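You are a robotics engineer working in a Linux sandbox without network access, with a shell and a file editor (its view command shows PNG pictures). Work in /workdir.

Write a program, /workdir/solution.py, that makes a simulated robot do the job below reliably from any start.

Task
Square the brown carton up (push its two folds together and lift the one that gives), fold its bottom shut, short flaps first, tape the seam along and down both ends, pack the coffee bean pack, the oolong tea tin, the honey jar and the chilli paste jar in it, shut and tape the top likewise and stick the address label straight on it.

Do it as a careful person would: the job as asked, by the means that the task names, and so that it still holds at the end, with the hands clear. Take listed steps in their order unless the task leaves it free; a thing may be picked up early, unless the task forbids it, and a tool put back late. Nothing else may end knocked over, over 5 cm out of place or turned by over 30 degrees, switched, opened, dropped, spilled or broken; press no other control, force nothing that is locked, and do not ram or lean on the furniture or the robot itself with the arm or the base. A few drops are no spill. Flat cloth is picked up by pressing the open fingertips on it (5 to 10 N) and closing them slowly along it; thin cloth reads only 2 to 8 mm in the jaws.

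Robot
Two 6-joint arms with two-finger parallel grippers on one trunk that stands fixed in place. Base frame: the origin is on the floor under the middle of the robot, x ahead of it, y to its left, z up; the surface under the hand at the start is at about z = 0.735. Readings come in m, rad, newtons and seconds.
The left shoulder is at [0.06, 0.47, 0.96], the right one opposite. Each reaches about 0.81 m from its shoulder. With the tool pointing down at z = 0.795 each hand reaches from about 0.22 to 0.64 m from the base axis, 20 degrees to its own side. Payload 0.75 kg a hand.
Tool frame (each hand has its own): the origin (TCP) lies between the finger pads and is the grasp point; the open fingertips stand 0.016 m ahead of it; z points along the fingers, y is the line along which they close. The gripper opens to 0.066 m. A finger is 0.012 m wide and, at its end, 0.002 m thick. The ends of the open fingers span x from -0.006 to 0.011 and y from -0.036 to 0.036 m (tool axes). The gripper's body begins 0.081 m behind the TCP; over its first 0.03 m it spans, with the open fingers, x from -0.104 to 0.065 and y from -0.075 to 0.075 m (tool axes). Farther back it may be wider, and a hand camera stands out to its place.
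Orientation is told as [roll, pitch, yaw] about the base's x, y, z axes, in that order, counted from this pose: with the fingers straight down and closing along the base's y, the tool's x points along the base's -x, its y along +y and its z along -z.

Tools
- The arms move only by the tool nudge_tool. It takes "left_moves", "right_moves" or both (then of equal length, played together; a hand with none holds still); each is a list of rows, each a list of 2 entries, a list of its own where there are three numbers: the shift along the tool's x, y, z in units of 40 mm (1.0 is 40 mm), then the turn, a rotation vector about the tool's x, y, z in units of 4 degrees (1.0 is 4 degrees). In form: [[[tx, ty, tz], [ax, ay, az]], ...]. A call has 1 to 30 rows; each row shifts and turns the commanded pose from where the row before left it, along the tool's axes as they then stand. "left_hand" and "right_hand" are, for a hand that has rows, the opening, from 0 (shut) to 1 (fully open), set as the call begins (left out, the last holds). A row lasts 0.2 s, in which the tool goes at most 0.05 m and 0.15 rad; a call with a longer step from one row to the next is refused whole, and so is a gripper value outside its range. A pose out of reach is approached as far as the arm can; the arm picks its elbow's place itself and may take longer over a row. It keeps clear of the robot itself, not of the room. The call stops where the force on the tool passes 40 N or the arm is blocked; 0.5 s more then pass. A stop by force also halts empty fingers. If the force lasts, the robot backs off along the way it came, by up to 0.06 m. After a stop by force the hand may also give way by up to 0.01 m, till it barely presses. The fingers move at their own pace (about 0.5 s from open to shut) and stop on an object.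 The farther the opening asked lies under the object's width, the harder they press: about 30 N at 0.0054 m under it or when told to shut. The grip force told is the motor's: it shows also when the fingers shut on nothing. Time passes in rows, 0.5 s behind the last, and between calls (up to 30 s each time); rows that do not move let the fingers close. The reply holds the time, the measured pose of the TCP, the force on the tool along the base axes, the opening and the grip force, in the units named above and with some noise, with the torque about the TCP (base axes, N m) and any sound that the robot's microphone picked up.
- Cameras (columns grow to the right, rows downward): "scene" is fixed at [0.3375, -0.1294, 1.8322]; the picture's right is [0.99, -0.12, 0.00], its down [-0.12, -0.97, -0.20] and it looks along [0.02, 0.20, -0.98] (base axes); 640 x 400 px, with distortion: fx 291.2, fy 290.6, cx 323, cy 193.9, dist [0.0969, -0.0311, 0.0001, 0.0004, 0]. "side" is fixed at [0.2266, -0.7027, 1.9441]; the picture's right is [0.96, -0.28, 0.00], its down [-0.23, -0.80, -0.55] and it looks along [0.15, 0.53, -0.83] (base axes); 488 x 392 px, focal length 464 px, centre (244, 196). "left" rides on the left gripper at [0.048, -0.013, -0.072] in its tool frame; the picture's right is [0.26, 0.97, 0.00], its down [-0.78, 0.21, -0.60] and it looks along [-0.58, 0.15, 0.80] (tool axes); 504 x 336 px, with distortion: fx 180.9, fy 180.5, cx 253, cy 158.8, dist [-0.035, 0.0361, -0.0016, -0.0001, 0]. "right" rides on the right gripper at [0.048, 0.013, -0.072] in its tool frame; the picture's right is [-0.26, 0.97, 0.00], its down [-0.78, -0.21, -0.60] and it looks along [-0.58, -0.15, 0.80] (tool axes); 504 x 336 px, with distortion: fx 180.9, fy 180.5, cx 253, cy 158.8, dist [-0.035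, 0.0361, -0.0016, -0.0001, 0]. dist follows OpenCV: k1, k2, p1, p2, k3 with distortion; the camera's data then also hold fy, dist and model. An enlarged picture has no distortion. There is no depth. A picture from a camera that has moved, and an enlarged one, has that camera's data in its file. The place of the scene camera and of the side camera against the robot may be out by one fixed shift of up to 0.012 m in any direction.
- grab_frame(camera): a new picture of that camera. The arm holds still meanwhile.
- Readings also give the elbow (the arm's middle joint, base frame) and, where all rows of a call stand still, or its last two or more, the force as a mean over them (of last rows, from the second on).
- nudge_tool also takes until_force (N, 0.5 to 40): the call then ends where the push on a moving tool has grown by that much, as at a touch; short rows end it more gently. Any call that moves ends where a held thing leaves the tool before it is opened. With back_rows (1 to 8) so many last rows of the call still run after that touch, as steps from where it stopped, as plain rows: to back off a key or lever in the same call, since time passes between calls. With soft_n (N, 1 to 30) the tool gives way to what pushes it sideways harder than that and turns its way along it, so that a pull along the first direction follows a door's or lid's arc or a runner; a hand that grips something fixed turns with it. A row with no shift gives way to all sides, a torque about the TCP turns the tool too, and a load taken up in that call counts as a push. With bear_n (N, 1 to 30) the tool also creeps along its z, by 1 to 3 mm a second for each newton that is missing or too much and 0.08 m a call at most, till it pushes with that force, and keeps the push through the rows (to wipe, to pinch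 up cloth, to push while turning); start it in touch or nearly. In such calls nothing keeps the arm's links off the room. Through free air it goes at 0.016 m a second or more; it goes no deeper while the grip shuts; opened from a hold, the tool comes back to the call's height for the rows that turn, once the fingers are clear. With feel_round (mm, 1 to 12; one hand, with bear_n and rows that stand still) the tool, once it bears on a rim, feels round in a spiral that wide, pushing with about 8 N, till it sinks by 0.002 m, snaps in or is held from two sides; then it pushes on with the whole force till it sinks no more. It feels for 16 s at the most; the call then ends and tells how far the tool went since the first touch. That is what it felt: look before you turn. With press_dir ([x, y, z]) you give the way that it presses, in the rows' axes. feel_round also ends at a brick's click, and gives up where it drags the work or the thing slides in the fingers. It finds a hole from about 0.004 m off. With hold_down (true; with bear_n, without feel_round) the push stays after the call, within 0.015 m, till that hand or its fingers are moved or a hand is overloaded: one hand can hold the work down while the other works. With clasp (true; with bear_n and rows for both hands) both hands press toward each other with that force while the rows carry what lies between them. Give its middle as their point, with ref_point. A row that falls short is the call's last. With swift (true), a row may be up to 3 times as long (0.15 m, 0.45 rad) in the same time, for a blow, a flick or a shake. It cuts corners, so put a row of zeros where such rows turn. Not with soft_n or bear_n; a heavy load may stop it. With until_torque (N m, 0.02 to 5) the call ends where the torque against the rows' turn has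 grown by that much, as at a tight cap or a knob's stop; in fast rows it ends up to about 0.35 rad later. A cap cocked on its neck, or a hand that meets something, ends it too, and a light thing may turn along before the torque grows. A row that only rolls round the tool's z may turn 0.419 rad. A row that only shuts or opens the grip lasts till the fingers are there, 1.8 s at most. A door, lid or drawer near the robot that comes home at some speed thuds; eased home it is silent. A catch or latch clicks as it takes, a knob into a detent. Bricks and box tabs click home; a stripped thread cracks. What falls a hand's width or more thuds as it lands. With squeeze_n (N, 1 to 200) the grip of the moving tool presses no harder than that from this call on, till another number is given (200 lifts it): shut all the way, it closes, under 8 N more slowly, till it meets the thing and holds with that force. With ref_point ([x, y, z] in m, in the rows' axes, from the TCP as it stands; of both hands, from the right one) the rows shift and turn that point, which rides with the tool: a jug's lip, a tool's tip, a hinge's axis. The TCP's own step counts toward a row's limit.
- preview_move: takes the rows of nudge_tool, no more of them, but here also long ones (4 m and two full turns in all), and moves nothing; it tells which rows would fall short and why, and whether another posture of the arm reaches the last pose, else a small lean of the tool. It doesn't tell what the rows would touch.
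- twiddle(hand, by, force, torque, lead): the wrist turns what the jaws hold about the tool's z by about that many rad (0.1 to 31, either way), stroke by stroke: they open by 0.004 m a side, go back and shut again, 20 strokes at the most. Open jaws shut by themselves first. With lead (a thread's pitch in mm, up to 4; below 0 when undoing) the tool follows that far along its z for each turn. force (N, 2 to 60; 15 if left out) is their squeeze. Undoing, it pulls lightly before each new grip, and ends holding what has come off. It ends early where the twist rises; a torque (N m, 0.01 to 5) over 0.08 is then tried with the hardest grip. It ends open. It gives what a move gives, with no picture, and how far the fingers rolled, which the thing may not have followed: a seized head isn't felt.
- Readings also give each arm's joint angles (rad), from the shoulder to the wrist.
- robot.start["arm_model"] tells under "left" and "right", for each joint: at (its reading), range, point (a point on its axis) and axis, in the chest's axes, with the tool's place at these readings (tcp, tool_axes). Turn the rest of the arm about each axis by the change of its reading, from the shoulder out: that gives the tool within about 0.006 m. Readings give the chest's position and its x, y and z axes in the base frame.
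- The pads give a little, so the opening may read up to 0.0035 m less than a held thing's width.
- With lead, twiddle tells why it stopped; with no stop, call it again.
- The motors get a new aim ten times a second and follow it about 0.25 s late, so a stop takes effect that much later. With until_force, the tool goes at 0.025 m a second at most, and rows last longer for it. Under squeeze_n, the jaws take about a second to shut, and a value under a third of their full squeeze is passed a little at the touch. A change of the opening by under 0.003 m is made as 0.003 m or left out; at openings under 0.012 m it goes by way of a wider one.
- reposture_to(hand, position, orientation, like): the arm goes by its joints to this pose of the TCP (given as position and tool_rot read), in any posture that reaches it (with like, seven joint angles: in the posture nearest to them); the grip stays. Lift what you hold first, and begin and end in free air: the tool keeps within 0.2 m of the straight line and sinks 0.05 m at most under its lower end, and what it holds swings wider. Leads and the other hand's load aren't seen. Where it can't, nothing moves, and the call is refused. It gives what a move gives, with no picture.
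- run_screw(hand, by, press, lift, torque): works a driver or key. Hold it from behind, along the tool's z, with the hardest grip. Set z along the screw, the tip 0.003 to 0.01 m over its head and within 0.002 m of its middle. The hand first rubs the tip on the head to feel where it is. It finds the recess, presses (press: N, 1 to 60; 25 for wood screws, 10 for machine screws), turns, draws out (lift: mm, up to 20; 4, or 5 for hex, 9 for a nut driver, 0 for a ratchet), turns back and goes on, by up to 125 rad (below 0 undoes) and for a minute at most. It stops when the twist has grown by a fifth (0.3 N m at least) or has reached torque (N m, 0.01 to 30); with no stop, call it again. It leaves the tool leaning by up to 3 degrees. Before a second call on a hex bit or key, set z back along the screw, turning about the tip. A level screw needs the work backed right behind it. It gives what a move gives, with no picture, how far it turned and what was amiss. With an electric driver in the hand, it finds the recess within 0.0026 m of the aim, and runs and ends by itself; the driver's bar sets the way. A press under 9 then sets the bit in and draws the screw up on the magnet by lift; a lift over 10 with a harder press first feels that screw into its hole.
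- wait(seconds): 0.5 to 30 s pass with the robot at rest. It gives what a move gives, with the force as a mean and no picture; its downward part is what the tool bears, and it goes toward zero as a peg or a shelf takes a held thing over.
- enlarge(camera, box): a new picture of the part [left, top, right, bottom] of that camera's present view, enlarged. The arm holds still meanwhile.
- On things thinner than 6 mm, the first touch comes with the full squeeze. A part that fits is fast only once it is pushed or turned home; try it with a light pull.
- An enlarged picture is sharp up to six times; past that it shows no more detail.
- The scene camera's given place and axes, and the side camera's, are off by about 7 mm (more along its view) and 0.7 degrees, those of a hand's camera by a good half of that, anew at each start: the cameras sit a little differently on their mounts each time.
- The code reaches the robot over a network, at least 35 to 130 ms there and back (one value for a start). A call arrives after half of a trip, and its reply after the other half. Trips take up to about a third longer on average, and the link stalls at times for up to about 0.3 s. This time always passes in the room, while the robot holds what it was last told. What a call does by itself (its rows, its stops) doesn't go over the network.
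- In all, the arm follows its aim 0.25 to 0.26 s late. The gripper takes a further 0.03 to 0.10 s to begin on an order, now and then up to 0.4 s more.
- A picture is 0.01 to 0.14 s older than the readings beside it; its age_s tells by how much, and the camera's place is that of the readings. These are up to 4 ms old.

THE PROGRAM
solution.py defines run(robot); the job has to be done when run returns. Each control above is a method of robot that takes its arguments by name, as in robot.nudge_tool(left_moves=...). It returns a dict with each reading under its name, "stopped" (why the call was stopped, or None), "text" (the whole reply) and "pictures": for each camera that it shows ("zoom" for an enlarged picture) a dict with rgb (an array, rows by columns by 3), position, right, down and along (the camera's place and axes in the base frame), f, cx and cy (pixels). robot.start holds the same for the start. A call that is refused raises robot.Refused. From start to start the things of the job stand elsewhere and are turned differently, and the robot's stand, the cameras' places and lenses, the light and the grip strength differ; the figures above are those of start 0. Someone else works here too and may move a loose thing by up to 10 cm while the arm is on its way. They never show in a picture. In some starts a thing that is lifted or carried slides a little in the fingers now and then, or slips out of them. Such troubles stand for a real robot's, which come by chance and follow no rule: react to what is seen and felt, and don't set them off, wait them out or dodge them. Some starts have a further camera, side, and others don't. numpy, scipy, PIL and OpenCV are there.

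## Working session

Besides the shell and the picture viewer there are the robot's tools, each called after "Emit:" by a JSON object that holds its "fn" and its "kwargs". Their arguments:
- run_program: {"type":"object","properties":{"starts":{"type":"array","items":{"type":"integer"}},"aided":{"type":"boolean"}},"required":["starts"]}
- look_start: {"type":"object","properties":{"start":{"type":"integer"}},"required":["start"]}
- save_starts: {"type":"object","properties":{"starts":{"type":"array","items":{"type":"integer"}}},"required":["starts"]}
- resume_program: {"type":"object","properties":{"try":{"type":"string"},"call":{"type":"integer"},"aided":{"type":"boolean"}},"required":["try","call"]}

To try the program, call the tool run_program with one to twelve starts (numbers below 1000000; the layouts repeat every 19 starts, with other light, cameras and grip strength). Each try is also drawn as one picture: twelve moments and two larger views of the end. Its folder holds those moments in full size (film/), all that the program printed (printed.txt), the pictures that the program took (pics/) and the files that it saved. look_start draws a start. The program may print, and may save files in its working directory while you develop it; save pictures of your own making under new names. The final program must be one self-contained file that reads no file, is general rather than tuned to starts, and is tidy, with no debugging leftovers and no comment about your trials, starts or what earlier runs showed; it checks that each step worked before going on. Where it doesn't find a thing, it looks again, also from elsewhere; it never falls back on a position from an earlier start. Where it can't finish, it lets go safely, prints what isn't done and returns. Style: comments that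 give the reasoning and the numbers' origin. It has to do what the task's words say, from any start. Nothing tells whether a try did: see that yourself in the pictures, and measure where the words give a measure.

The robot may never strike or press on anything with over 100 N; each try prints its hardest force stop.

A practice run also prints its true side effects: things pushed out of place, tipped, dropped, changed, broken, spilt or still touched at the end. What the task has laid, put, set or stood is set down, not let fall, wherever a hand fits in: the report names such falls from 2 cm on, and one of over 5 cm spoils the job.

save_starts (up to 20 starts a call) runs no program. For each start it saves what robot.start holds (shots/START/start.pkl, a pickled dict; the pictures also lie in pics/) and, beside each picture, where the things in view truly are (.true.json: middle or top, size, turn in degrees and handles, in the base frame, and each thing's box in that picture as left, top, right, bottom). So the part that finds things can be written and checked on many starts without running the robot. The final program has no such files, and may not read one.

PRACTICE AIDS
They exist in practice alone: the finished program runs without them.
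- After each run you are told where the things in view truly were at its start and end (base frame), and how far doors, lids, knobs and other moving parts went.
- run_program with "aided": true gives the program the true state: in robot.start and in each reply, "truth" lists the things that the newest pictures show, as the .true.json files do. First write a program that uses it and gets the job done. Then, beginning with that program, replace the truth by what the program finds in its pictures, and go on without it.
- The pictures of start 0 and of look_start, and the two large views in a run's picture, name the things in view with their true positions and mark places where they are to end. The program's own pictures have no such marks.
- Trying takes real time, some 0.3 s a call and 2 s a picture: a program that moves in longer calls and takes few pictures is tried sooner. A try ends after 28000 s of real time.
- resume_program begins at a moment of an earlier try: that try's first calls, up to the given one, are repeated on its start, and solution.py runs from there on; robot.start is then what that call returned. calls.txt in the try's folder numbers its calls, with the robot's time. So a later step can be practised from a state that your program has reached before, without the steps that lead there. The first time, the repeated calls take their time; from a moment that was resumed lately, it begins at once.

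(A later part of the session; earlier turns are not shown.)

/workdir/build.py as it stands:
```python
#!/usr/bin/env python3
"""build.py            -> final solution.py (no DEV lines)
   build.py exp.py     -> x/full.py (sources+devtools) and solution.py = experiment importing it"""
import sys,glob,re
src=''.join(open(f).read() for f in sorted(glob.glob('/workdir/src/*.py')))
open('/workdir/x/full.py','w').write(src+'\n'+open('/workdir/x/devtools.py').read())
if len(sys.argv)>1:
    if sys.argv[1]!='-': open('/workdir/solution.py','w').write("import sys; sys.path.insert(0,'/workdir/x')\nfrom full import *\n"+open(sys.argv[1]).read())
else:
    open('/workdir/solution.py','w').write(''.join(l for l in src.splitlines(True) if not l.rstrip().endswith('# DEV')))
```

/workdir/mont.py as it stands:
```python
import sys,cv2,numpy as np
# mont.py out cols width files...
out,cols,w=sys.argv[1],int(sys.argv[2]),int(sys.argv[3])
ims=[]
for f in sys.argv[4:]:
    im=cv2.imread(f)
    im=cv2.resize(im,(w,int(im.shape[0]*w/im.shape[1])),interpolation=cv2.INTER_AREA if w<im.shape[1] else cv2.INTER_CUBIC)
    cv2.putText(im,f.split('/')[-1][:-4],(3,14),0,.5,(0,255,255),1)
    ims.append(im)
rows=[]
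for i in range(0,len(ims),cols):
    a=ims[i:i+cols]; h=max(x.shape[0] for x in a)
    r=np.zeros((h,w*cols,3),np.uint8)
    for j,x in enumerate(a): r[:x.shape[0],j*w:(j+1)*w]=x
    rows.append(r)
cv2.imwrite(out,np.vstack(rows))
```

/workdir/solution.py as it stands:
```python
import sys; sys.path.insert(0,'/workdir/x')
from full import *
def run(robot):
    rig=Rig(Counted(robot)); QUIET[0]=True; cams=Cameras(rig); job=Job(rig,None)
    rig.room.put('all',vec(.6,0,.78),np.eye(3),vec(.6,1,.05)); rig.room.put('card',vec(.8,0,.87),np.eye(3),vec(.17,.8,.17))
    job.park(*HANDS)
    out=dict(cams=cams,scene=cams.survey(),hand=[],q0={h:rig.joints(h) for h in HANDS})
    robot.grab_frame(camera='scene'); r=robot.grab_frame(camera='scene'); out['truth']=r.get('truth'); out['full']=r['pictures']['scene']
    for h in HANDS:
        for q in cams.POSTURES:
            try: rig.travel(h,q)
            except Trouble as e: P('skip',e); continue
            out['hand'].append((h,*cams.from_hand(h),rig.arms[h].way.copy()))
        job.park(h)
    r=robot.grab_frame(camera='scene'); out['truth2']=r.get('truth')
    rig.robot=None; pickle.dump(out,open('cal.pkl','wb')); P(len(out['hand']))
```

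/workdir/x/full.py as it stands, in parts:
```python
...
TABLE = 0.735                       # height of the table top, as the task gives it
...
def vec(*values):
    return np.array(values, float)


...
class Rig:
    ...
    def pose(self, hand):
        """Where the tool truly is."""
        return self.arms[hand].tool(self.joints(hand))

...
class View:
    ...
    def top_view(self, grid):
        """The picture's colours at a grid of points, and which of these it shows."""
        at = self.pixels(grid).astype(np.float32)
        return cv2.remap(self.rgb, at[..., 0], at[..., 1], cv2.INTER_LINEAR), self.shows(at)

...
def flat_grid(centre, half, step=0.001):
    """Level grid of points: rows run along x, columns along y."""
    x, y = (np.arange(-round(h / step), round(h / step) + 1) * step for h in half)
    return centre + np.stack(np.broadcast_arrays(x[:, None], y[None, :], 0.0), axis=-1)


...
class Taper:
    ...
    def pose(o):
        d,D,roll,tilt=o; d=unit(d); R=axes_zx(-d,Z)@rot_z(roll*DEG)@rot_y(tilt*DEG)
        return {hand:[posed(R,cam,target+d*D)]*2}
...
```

```bash
cd /workdir && cat x/devtools.py; echo ------; cat x/cal6.py; echo -----; cat x/cal2.py; echo ----; cat e1.py; for s in 2 12 14 17 18; do grep -E "reposture|REFUSED|skip" runs/089_start$s/log.txt; done
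```

```text
# appended after the sources in dev builds
import pickle,json,os,time,sys
np.set_printoptions(precision=4,suppress=True,linewidth=190)
_LOG=None
QUIET=[False]
def P(*a):
    global _LOG
    if _LOG is None: _LOG=open('log.txt','a')
    print(*a,file=_LOG,flush=True)
def log_move(rig,hands,tag=None):
    r=rig.reading
    extra=[l for l in r['text'].split('\n') if not l.startswith(('time','left_','right_','chest','left joints','right joints','stops so far')) and l]
    if tag: extra.append(tag)
    if QUIET[0] and not extra: return
    for h in hands:
        (p,R),(gp,gR)=rig.pose(h),rig.goal(h)
        P(f"#{rig.robot.n} t={r['time']} {h[0]} {np.round(gp,3)} e{np.round((p-gp)*1000).astype(int)} r{np.round(rotvec(R@gR.T)/DEG,1)} F{rig.force(h)} w{r[h+'_width']} {r[h+'_finger_force']} q{np.round(rig.joints(h),2)}")
    if extra: P('   !!',extra)
FRAME=[.6,.0105,-.002]
def mine(t):
    t=dict(t); R=rot_z(FRAME[0]*DEG); f=lambda p:[round(float(v),4) for v in R@vec(*p)+vec(FRAME[1],FRAME[2],0)]
    for k in('centre','pivot','top'):
        if k in t: t[k]=f(t[k])
    if 'handles' in t: t['handles']=[f(p) for p in t['handles']]
    if 'yaw' in t: t['yaw']=round(t['yaw']+FRAME[0],1)
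    return t
class Counted:
    def __init__(s,robot,n=0): s._r=robot; s.n=n; s.start=robot.start; s.Refused=robot.Refused; s.truth={}; s._t(robot.start)
    def _t(s,r):
        if r.get('truth'): s.truth={t['name'].replace('brown carton ',''):mine(t) for t in r['truth']}
    def __getattr__(s,k):
        f=getattr(s._r,k)
        def g(**kw):
            r=f(**kw); s.n+=1; s._t(r); return r
        return g
def ck(rig,name,**extra):
    rb=rig.robot; rig.robot=None
    pickle.dump((rig,rb.n,extra),open(f'ck_{name}.pkl','wb')); rig.robot=rb; P('CK',name,rb.n)
def resume(robot,run,name):
    rig,n,extra=pickle.load(open(f'/workdir/runs/{run}/ck_{name}.pkl','rb'))
    rig.robot=Counted(robot,n); Fake.rig=rig
    for a in rig.arms.values(): a.__dict__.setdefault('base',np.zeros(3))
    return rig,extra
_shot=[0]
def snap(rig,P0=None,half=.2,cam='scene',name='',show=True):
    if not hasattr(rig,'cam0'): rig.cam0={}
    if cam not in HANDS and cam not in rig.cam0:
        v=rig.robot.start['pictures'].get(cam) or rig.robot.grab_frame(camera=cam)['pictures'][cam]
        rig.cam0[cam]={a:(b if a!='rgb' else b.shape) for a,b in v.items()}
    if cam in HANDS: z=rig.robot.grab_frame(camera=cam)['pictures'][cam]
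    else:
        p=rig.cam0[cam]; d=P0-p['position']; H,W=p['rgb'][:2]
        u,v=p['cx']+p['f']*(d@p['right'])/(d@p['along']),p['cy']+p['f']*(d@p['down'])/(d@p['along']); r=half*p['f']/(d@p['along']); rw=r*W/H
        z=rig.robot.enlarge(camera=cam,box=[int(max(0,u-rw)),int(max(0,v-r)),int(min(W,u+rw)),int(min(H,v+r))])['pictures']['zoom']
    f=f's{_shot[0]:02d}_{name}'; _shot[0]+=1
    cv2.imwrite(f+'.png',z['rgb'][:,:,::-1]); json.dump({k:(v.tolist() if hasattr(v,'tolist') else v) for k,v in z.items() if k!='rgb'},open(f+'.json','w'))
    if show: angles(rig,f)
    return z
def angles(rig,tag=''):
    T=rig.robot.truth
    P('   ANG',tag,' '.join(f"{''.join(w[0] for w in n.split())}={t['now']:.0f}" for n,t in sorted(T.items()) if 'now' in t),[(t['centre'],t['yaw'],t['tilt']) for n,t in T.items() if n in('brown carton','red tape gun')])
def wall(rig):
    T=rig.robot.truth
    for n in ('left wall','right wall'):
        if n in T: return T[n]['now']
    return 180-T['back wall']['now'] if 'back wall' in T else None
def boxpose(rig):
    "true centre and axes (a along seam to the right wall, c front->back wall, b toward top flaps) from visible parts"
    T=rig.robot.truth
    loc={'brown carton':(0,0,-.0768),'back wall':(0,0,.0768),'left wall':(-.1118,0,0),'right wall':(.1118,0,0)}
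    for e,s in(('bottom',-1),('top',1)):
        for n,p in(('front',(0,s*.051,-.0768)),('back',(0,s*.051,.0768)),('left',(-.1118,s*.046,0)),('right',(.1118,s*.046,0))): loc[f'{n} {e} flap']=p
    A=np.array([loc[n] for n in loc if n in T]);B=np.array([T[n]['pivot' if 'flap' in n else 'centre'] for n in loc if n in T])
    if len(A)<3: return None
    R=Rotation.align_vectors(B-B.mean(0),A-A.mean(0))[0].as_matrix()
    return B.mean(0)-R@A.mean(0),R
def pb(rig,tag=''):
    b=boxpose(rig)
    if b: P('   BOX',tag,np.round(b[0],4),'a',np.round(b[1][:,0],3),'b',np.round(b[1][:,1],3))
def devrig(robot,start):
    rig=Rig(Counted(robot)); x=pickle.load(open(f'/workdir/x/off{start}.pkl','rb'))
    rig.arms['left'].offset,rig.arms['left'].mount,rig.arms['right'].offset,rig.arms['right'].mount=x[6:12],x[12:18],x[18:24],x[24:30]
    rig.scene_error=x[:6]
    return rig
class Fake:
    "kinematic stand-in for dry runs of experiments"
    Refused=type('Refused',(Exception,),{})
    def __init__(s,start):
        s.start=pickle.load(open(f'/workdir/shots/{start}/start.pkl','rb')); tr={}
        import glob
        for f in glob.glob(f'/workdir/shots/{start}/pics/*.true.json'):
            d=json.load(open(f))
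            for t in (d if isinstance(d,list) else d.get('things',d)): tr[t['name']]=t
        s.start['truth']=list(tr.values()); s.r=dict(s.start); s.r['text']=''; s.r['stopped']=None; s.rig=None; s.rows=0
    def _go(s,**kw):
        r=dict(s.r)
        for h in HANDS: r[h+'_joint angles']=np.insert(Fake.rig.arms[h].goal,2,0); r[h+'_position']=forward(h,Fake.rig.arms[h].goal)[0]
        s.rows+=max(len(kw.get('left_moves',[])),len(kw.get('right_moves',[])))
        for k in ('left_moves','right_moves'):
            for a,b in kw.get(k,[]):
                if norm(a)*.04>.05 or norm(b)*4*DEG>.15: print('ROW TOO LONG',k,a,b)
        return r
    nudge_tool=reposture_to=wait=_go
    def grab_frame(s,camera): return dict(pictures={camera:s.start['pictures'].get(camera,s.start['pictures']['scene'])})
    def enlarge(s,camera,box): return dict(pictures={'zoom':s.start['pictures']['scene']})
_init=Rig.__init__
def _init2(s,*a): _init(s,*a); Fake.rig=s
Rig.__init__=_init2
_track=Arm.track
def _track2(s,poses,start):
    out=_track(s,poses,start)
    if out is None and os.environ.get('DRY') and sys._getframe(1).f_code.co_name=='move':
        for i,p in enumerate(poses):
            q=s.solve(p,start)
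            if q is None or slack(q)<.04 or np.abs(q-start).max()>.7: print('TRACK FAIL',s.hand,i,len(poses),p[0],'z',p[1][:,2],'q',q,'from',start); break
            start=q
    return out
Arm.track=_track2
def log_choice(what,best): P('   CHOICE',what,round(best[0],2),best[1] and best[1][0])
def devcard(rig,fx): R=rot_y(27*DEG); rig.room.put('card',vec(fx+.2,.1,TABLE)+R@vec(.05,0,.15),R,vec(.05,.4,.15))
def devroom(rig,start):
    "room from the true start state"
    tr=truths(start)
    tr.update({n:t for n,t in rig.robot.truth.items() if 'size' in t})
    rig.room=Room()
    for n,t in tr.items():
        if 'size' in t and 'centre' in t and 'carton' not in n and 'address' not in n: rig.room.put(n,vec(*t['centre']),rot_z(t['yaw']*DEG),vec(*t['size'])/2)
    devcard(rig,tr['label feeder']['centre'][0])
    for a in rig.arms.values():
        if not hasattr(a,'load'): a.load=NO_BALLS
    return tr
ROL=vec(.1055,-.0612,0)
def gunpose(rig,grasp,hand='right'):
    "grasp (tool in gun frame) refitted from the truth"
    g=rig.robot.truth.get('red tape gun')
    if not g or os.environ.get('DRY'): return grasp
    tool=rig.pose(hand)
    def mk(x): return grasp[0]+vec(x[0],0,x[1]),rot_y(x[2])@grasp[1]@rot(vec(x[3],0,x[4]))
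    def res(x):
        G=compose(tool,invert(mk(x)))
        return np.r_[place(G,vec(-.036,-.0095,0))-g['centre'],place(G,vec(-.128,-.026,0))-g['handles'][0],x[:2]*.2,x[3:]*.01]
    f=least_squares(res,np.zeros(5)); out=mk(f.x); z=out[1][:,2]
    P('   GUN phi',round(np.arctan2(z[0],-z[2])/DEG,1),'at',out[0],'wobble',np.round(f.x[3:]/DEG,1),'res',np.round(f.fun[:6]*1000),'tilt',g['tilt'])
    return out
class Taper:
    "dev helper for tape experiments"
    def __init__(s,rig,ex): s.rig=rig; s.top=ex['top']; s.t=ex['t']; s.n=np.cross(Z,s.t); s.grasp=ex['grasp']; s.G=ex.get('G')
    def gp(s,x,z,lean,y=0):
        u=-Z*np.cos(lean*DEG)-s.t*np.sin(lean*DEG)
        return compose(posed(np.c_[u,np.cross(s.n,u),s.n],ROL,s.top+s.t*x+Z*z+s.n*y),s.grasp)
    def show(s,tag,refit=False):
        rig=s.rig; angles(rig,tag); g=gunpose(rig,s.grasp); d=place(compose(rig.pose('right'),invert(g)),ROL)-s.top
        if refit: z=g[1][:,2]; s.grasp=(g[0],rot_y(-np.arctan2(z[0],-z[2]))@(DOWN if g[1][0,0]<0 else rot_z(np.pi)@DOWN))
        s.d=np.array([d@s.t,d@s.n,d[2]])
        P('      roller',np.round(np.array([d@s.t,d@s.n,d[2]])*1000),rig.force('left'),rig.force('right'),[np.round((rig.pose(h)[0]-rig.goal(h)[0])*1000) for h in HANDS])
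    def ck(s,name): ck(s.rig,name,top=s.top,t=s.t,grasp=s.grasp,G=s.G)
def peek(rig,hand,target,dirs,dist=(.16,.2,.25),skip=()):
    "puts the hand camera so that it looks at target from one of dirs"
    al=unit(vec(-.58,.15*(1 if hand=='left' else -1),.8)); cam=vec(.048,-.013*(1 if hand=='left' else -1),-.072)
    def pose(o):
        d,D,roll,tilt=o; d=unit(d); R=axes_zx(-d,Z)@rot_z(roll*DEG)@rot_y(tilt*DEG)
        return {hand:[posed(R,cam,target+d*D)]*2}
    rig.enter([(d,D,roll,tilt) for d in dirs for D in dist for tilt in (36,50,65,20) for roll in (180,0,90,-90,135,-135,45,-45)],pose,'peek',skip=skip)
    return snap(rig,cam=hand,show=False)
DRY=bool(os.environ.get('DRY'))
class TruthEyes:
    "stand-in for vision, from the truth"
    def __init__(s,rig,top): s.rig=rig; s.top=top; s.grasp=GUN_GRASP; s.cam='side'; s.gun=None; s.half=.22
    def look(s,half=None): snap(s.rig,s.top[0]-Z*.03,half or s.half,s.cam,show=False)
    def standing(s):
        if not DRY:
            T={}
            for cam in ('side','scene'):
                try: s.rig.robot.grab_frame(camera=cam); T.update(s.rig.robot.truth)
                except Exception: pass
            s.rig.robot.truth=T; B=boxpose(s.rig)
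            if B:
                t=B[1][:,0]*vec(1,1,0); t=unit(t)*np.sign(t@s.top[1][:,1]); s.top=(B[0]+Z*.051,np.c_[np.cross(t,Z),t,Z])
            else: P('   (no box truth)',list(T))
        P('   TOP',s.top[0],round(heading(s.top[1][:,0])/DEG,1)); return s.top
    def lying(s):
        if not DRY:
            s.rig.robot.grab_frame(camera='scene'); B=boxpose(s.rig); t=B[1][:,0]*vec(1,1,0); t=unit(t)*np.sign(t[1]); z=np.cross(Z,t)
            s.top=(B[0]+z*.051,np.c_[Z,t,z])
        P('   LYING',s.top[0],round(heading(s.top[1][:,1])/DEG-90,1)); return s.top
    def good(s,name):
        if not DRY: s.rig.robot.grab_frame(camera='scene')
        t=s.rig.robot.truth.get(name) or s.all[name]; return vec(*t['centre'][:2],t['centre'][2]-t['size'][2]/2),rot_z(t['yaw']*DEG)
    def expect(s,top): s.top=top
    def gun_on_table(s):
        if not DRY or s.gun is None:
            s.rig.robot.grab_frame(camera='scene'); g=s.g=s.rig.robot.truth.get('red tape gun',s.g); R=rot_z(g['yaw']*DEG); s.gun=(vec(*g['centre'])-R@vec(-.036,-.0095,0),R); P('   GUNAT',g['centre'],g['yaw'],g['tilt'])
        s.rig.room.put('gun',place(s.gun,vec(-.036,-.0095,0)),s.gun[1],vec(.155,.063,.029)); s.grasp=GUN_GRASP; return s.gun
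    def gun_in_hand(s):
        if DRY: s.grasp=(GUN_GRASP[0],rot_y(-22*DEG)@GUN_GRASP[1]); return s.grasp
        s.rig.robot.grab_frame(camera='right'); s.grasp=gunpose(s.rig,s.grasp); return s.grasp
    def note(s,tag):
        rig=s.rig
        if DRY: return
        s.look(); T=rig.robot.truth; B=boxpose(rig)
        t=f"   > {tag}: "+' '.join(f"{''.join(w[0] for w in n.split())}={t['now']:.0f}" for n,t in sorted(T.items()) if 'now' in t and abs(t['now'])>.9 and abs(t['now']-90)>1.5 and n not in('right wall','back wall'))
        if B: t+=f" box {np.round(B[0],3)} {heading(B[1][:,0])/DEG:.0f} tilt {np.arccos(min(1,abs(B[1][2,1])))/DEG:.0f}"
        if len(rig.arms['right'].load) and 'red tape gun' in T:
            d=s.top[1].T@(place(compose(rig.pose('right'),invert(gunpose(rig,s.grasp))),ROL)-s.top[0]); t+=f" roller {np.round((d-Z*CARD)*1000)}"
        P(t,*[np.round((rig.pose(h)[0]-rig.goal(h)[0])*1000) for h in HANDS],[rig.width(h) for h in HANDS])
def devjob(robot,run,name,top=None):
    rig,ex=resume(robot,run,name); QUIET[0]=True
    if 'eyes' in ex: eyes=TruthEyes(rig,None); eyes.__dict__.update(ex['eyes']); job=Job(rig,eyes); job.__dict__.update(ex['job'])
    else:
        tr=devroom(rig,7); rig.room.boxes.pop('red tape gun'); eyes=TruthEyes(rig,top); eyes.g=tr['red tape gun']; job=Job(rig,eyes); eyes.gun_on_table()
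    eyes.all=truths(7); devcard(rig,.43); return job,rig,eyes
def ckj(job,name): ck(job.rig,name,eyes={k:v for k,v in job.eyes.__dict__.items() if k!='rig'},job={k:v for k,v in job.__dict__.items() if k not in('rig','eyes')})
_merit=Rig.merit
def _merit2(s,hand,route,skip=(),opening=None):
    m,tr=_merit(s,hand,route,skip,opening)
    if os.environ.get('WHY') and m<1:
        if tr is None:
            bad=[i for i,p in enumerate(route) if not postures(hand,p)]; P('     why',hand,'no track; unreachable',bad,[round(max(map(slack,postures(hand,p)),default=-9),2) for p in route])
        else:
            B=np.array([s.arms[hand].balls(q,s.width(hand) if opening is None else opening) for q in tr]); g={n:round(float(s.room.gaps(B,[k for k in s.room.boxes if k!=n]).min()),3) for n in s.room.boxes if n not in skip}
            P('     why',hand,round(m,2),'slack',round(min(map(slack,tr)),2),np.round(min(tr,key=slack),2),{n:v for n,v in g.items() if v<.015})
    return m,tr
Rig.merit=_merit2

def truths(start):
    import glob
    tr={}
    for f in glob.glob(f'/workdir/shots/{start%19}/pics/*.true.json')+glob.glob(f'/workdir/shots/{start%19+19}/pics/*.true.json'):
        d=json.load(open(f))
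        for t in (d if isinstance(d,list) else d.get('things',d)): tr[t['name']]=t
    if os.path.exists(f'/workdir/x/truth{start%19}.json'): tr.update(json.load(open(f'/workdir/x/truth{start%19}.json')))
    if 'brown carton' not in tr:
        tr['brown carton']=dict(centre=[.42,.1,.737],yaw=-90,size=[.22,.101,.004])
    c=tr['brown carton']['centre']
    if 'red tape gun' not in tr: tr['red tape gun']=dict(centre=[.44,c[1]-.327,.764],yaw=0,size=[.307,.125,.058])
    if 'label feeder' not in tr:
        l=tr['address label']['centre'] if 'address label' in tr else [tr['red tape gun']['centre'][0]-.026,c[1]-.49]
        tr['label feeder']=dict(centre=[l[0]+.026,l[1],.772],yaw=-90,size=[.12,.118,.075])
    return {n:mine(t) for n,t in tr.items()}
------
from full import *
import dev
def load(s):
    d=pickle.load(open(f'../runs/042_start{s}/cal.pkl','rb'));L=pickle.load(open(f'locw{s}.pkl','rb'));obs=[]
    for (h,q,pose,q0,p,txt,cmd),r in zip(d['hand'],L):
        if r is None or not .0003<r[4]<.0012 or len(r[1])<18: continue
        k=np.linspace(0,len(r[1])-1,18).astype(int); T=forward(h,q)
        rays=dev.ray(p,r[2][k])@T[1]; rays/=np.linalg.norm(rays,axis=1)[:,None]
        obs.append((h,q,T[1].T@(p['position']-T[0]),rays,r[1][k],np.sign(q-q0)))
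    return obs,d['scene'][0]['position']
def resid(x,obs,C):
    out=[];Rs=rot(x[3:6]);c=C+x[:3]
    for h,q,cam,rays,Pt,sg in obs:
        a=x[6:33] if h=='left' else x[33:60]
        p,R=forward(h,q+a[:6]+a[18:24]*sg); B=rot(a[15:18]); p=SHOULDER[h]+a[12:15]+B@(p-SHOULDER[h]); R=B@R
        r=(Pt-C)@Rs.T; Pw=c+r*((TABLE-c[2])/r[:,2:3])
        d=(Pw-p-R@(cam+a[6:9]))@(R@rot(a[9:12])); d/=np.linalg.norm(d,axis=1)[:,None]
        out.append(np.cross(d,rays).ravel()*200)
    return np.concatenate(out)
if __name__=='__main__':
  for s in (7,16):
    obs,C=load(s)
    for name,b,t in (('plain',1e-6,1e-6),('shift',.008,1e-6),('shift+tilt',.008,.01)):
        pr=np.r_[[.01]*3,[.012]*3,np.tile(np.r_[[.06]*6,[.004]*3,[.007]*3,[b]*3,t,t,1e-6,[.002]*6,[1]*3],2)]
        f=lambda u:np.r_[resid(u*pr,obs,C),u*.5]
        r=least_squares(f,np.zeros(60),loss='soft_l1',f_scale=.5,max_nfev=25);x=r.x*pr
        print(s,name,'cost',round(r.cost,1),'scene',np.round(x[:3]*1e3,1),np.round(x[3:6]/DEG,2))
        for a in (x[6:33],x[33:60]): print('    off',np.round(a[:6]/DEG,1),'mount',np.round(a[6:9]*1e3,1),'base',np.round(a[12:15]*1e3,1),np.round(a[15:17]/DEG,2))
-----
from rect import *
import sys,warnings;warnings.simplefilter('ignore')
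from scipy.optimize import least_squares
from cal1 import *
def woodmask(o,ook):
    f=cv2.GaussianBlur(o.astype(np.float32),(0,0),3)+1
    a=np.log(f[...,0]/f[...,1]);b=np.log(f[...,1]/f[...,2]);l=np.log(f[...,0])
    c=(slice(280,650),slice(250,1250))
    return a,b,l
for s in (7,0,16):
    d=pickle.load(open(f'../runs/006_start{s}/cal.pkl','rb'))
    o=np.zeros(G.shape,np.uint8);ook=np.zeros(G.shape[:2],bool)
    for p in d['scene']:
        im,ok,_=warp(p);o[ok]=im[ok];ook|=ok
    T={t['name']:t for t in d['truth']}
    def cut(c,sx,sy,yaw):
        L=(G-A(*c))@Rz(yaw*D); ook[(abs(L[...,0])<sx/2)&(abs(L[...,1])<sy/2)]=False
    fx,fy=T['address label']['centre'][0]+.026,T['address label']['centre'][1]
    c=T['brown carton'];cut(A(*c['centre'])+Rz(c['yaw']*D)@A(.075,0,0),.41,.29,c['yaw'])
    cut(np.mean([T[k]['centre'] for k in T if 'jar' in k or 'tin' in k or 'pack' in k],0),.25,.25,T['honey jar']['yaw'])
    cut(A(fx+.01,fy,0),.2,.2,0);cut(A(fx+.05,fy+.16,0),.26,.16,0);cut(A(fx-.09,fy+.14,0),.15,.06,0)
    ook&=(G[...,0]>fx-.17)&(G[...,1]>fy-.15)&(G[...,1]<fy+1.0)&~((G[...,0]>fx+.21)&(G[...,1]>fy+.24))
    v=o.copy();v[~ook]//=3;cv2.imwrite(f'../v/o{s}.png',v[:,:,::-1]);ob=band(o);out=[]
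    sift=cv2.SIFT_create(contrastThreshold=.02)
    g8=lambda b:np.clip(b*900+128,0,255).astype(np.uint8)
    k0,d0=sift.detectAndCompute(g8(ob),ook.astype(np.uint8))
    P0=np.array([A(BOX[1]-k.pt[1]*RES,BOX[3]-k.pt[0]*RES,TZ) for k in k0])
    for h,q,(pp,R),q0,p,txt,cmd in d['hand']:
        im,ok,dd=warp(p);ok&=(np.linalg.norm(dd,axis=-1)<.55)&(im[...,0]>60)
        k1,d1=sift.detectAndCompute(g8(band(im)),cv2.erode(ok.astype(np.uint8),np.ones((15,15),np.uint8)))
        P1=np.array([A(BOX[1]-k.pt[1]*RES,BOX[3]-k.pt[0]*RES,TZ) for k in k1])
        M=np.sqrt(np.maximum(0,(d1**2).sum(1)[:,None]+(d0**2).sum(1)-2*d1@d0.T));M[np.linalg.norm(P1[:,None]-P0,axis=-1)>.1]=1e4
        j=M.argmin(1);S=np.sort(M,1);g=S[:,0]<.8*S[:,1]
        r=None
        if g.sum()>=8:
            Hm,inl=cv2.findHomography(P1[g,:2]*1e3,P0[j[g],:2]*1e3,cv2.RANSAC,2.)
            inl=inl.ravel()>0;P=P0[j[g]][inl];U=proj(p,P1[g][inl])
            if inl.sum()>=10:
                f=lambda x:np.r_[(onz(moved(p,x),U,TZ)-P)[:,:2].ravel(),x[:3]*.01,x[3:]*.002]
                x=least_squares(f,np.zeros(6),loss='cauchy',f_scale=.001).x
                e=np.linalg.norm(f(x)[:-6].reshape(-1,2),axis=1);r=(x,P,U,g.sum(),np.median(e))
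        out.append(r)
        print(None if r is None else (len(r[1]),round(float(r[4])*1000,1)),end=' ')
    print()
    pickle.dump(out,open(f'loc{s}.pkl','wb'))
----
def run(robot):
    rig=Rig(Counted(robot)); QUIET[0]=True; cams=Cameras(rig); job=Job(rig,None)
    rig.room.put('all',vec(.6,0,.78),np.eye(3),vec(.6,1,.05)); rig.room.put('card',vec(.8,0,.87),np.eye(3),vec(.17,.8,.17))
    job.park(*HANDS)
    out=dict(cams=cams,scene=cams.survey(),hand=[],q0={h:rig.joints(h) for h in HANDS})
    robot.grab_frame(camera='scene'); r=robot.grab_frame(camera='scene'); out['truth']=r.get('truth'); out['full']=r['pictures']['scene']
    for h in HANDS:
        for q in cams.POSTURES:
            try: rig.travel(h,q)
            except Trouble as e: P('skip',e); continue
            out['hand'].append((h,*cams.from_hand(h),rig.arms[h].way.copy()))
        job.park(h)
    r=robot.grab_frame(camera='scene'); out['truth2']=r.get('truth')
    rig.robot=None; pickle.dump(out,open('cal.pkl','wb')); P(len(out['hand']))
   !! ['reposture']
   !! ['reposture']
   !! ['reposture']
   !! ['reposture']
   !! ['reposture']
```

```bash
cd /workdir && ./build.py - && cat > x/k1.py <<'E'
from full import *
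S=[0,2,4,6,8,9,11,12,14,17,18,28]
def load(s): return pickle.load(open(f'/workdir/runs/089_start{s}/cal.pkl','rb'))
if __name__=='__main__':
  G=flat_grid(vec(.52,.12,TABLE),(.36,.8))
  out=[]
  for s in S:
    d=load(s); o=np.zeros(G.shape,np.uint8); t=time.time()
    for v in d['scene']:
        im,ok=v.top_view(G); o[ok]=im[ok]
    print(s,len(d['scene']),d['cams'].given.pose[0],d['cams'].given.focal,time.time()-t,d['scene'][0].rgb.shape)
    cv2.imwrite(f'/workdir/v/o{s}.png',o[::-1,::-1,::-1])
E
cd x && python3 k1.py && cd .. && python3 mont.py v/m.png 2 800 $(for s in 0 2 4 6 8 9 11 12 14 17 18 28; do echo v/o$s.png; done)
```

```text
0 10 [ 0.3375 -0.1294  1.8322] [291.2 290.6] 2.01940655708313 (397, 640, 3)
2 10 [ 0.1142 -0.0577  1.7691] [515. 514.] 1.9943907260894775 (397, 640, 3)
4 10 [ 0.1591 -0.021   1.7901] [520.8 519.9] 1.7943518161773682 (397, 640, 3)
6 10 [0.211  0.087  1.8927] [540.4 539.4] 1.7445132732391357 (397, 640, 3)
8 10 [-0.0551  0.1131  2.1414] [540.9 539.9] 1.761348009109497 (397, 640, 3)
9 10 [0.2851 0.1881 1.8002] [387.3 386.6] 1.7837049961090088 (397, 640, 3)
11 10 [0.246  0.2846 1.8105] [399.4 398.6] 1.79972243309021 (397, 640, 3)
12 10 [0.0054 0.421  2.1237] [540.9 539.9] 1.5962395668029785 (397, 640, 3)
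14 10 [0.1986 0.3222 1.8132] [414.3 413.6] 1.6666734218597412 (397, 640, 3)
17 10 [0.4735 0.0771 1.8518] [376.8 376.1] 1.7056653499603271 (397, 640, 3)
18 10 [0.2548 0.0562 1.7956] [480.  479.1] 1.6128523349761963 (397, 640, 3)
28 10 [ 0.5461 -0.1032  1.8326] [333.2 332.7] 1.673222303390503 (397, 640, 3)
```

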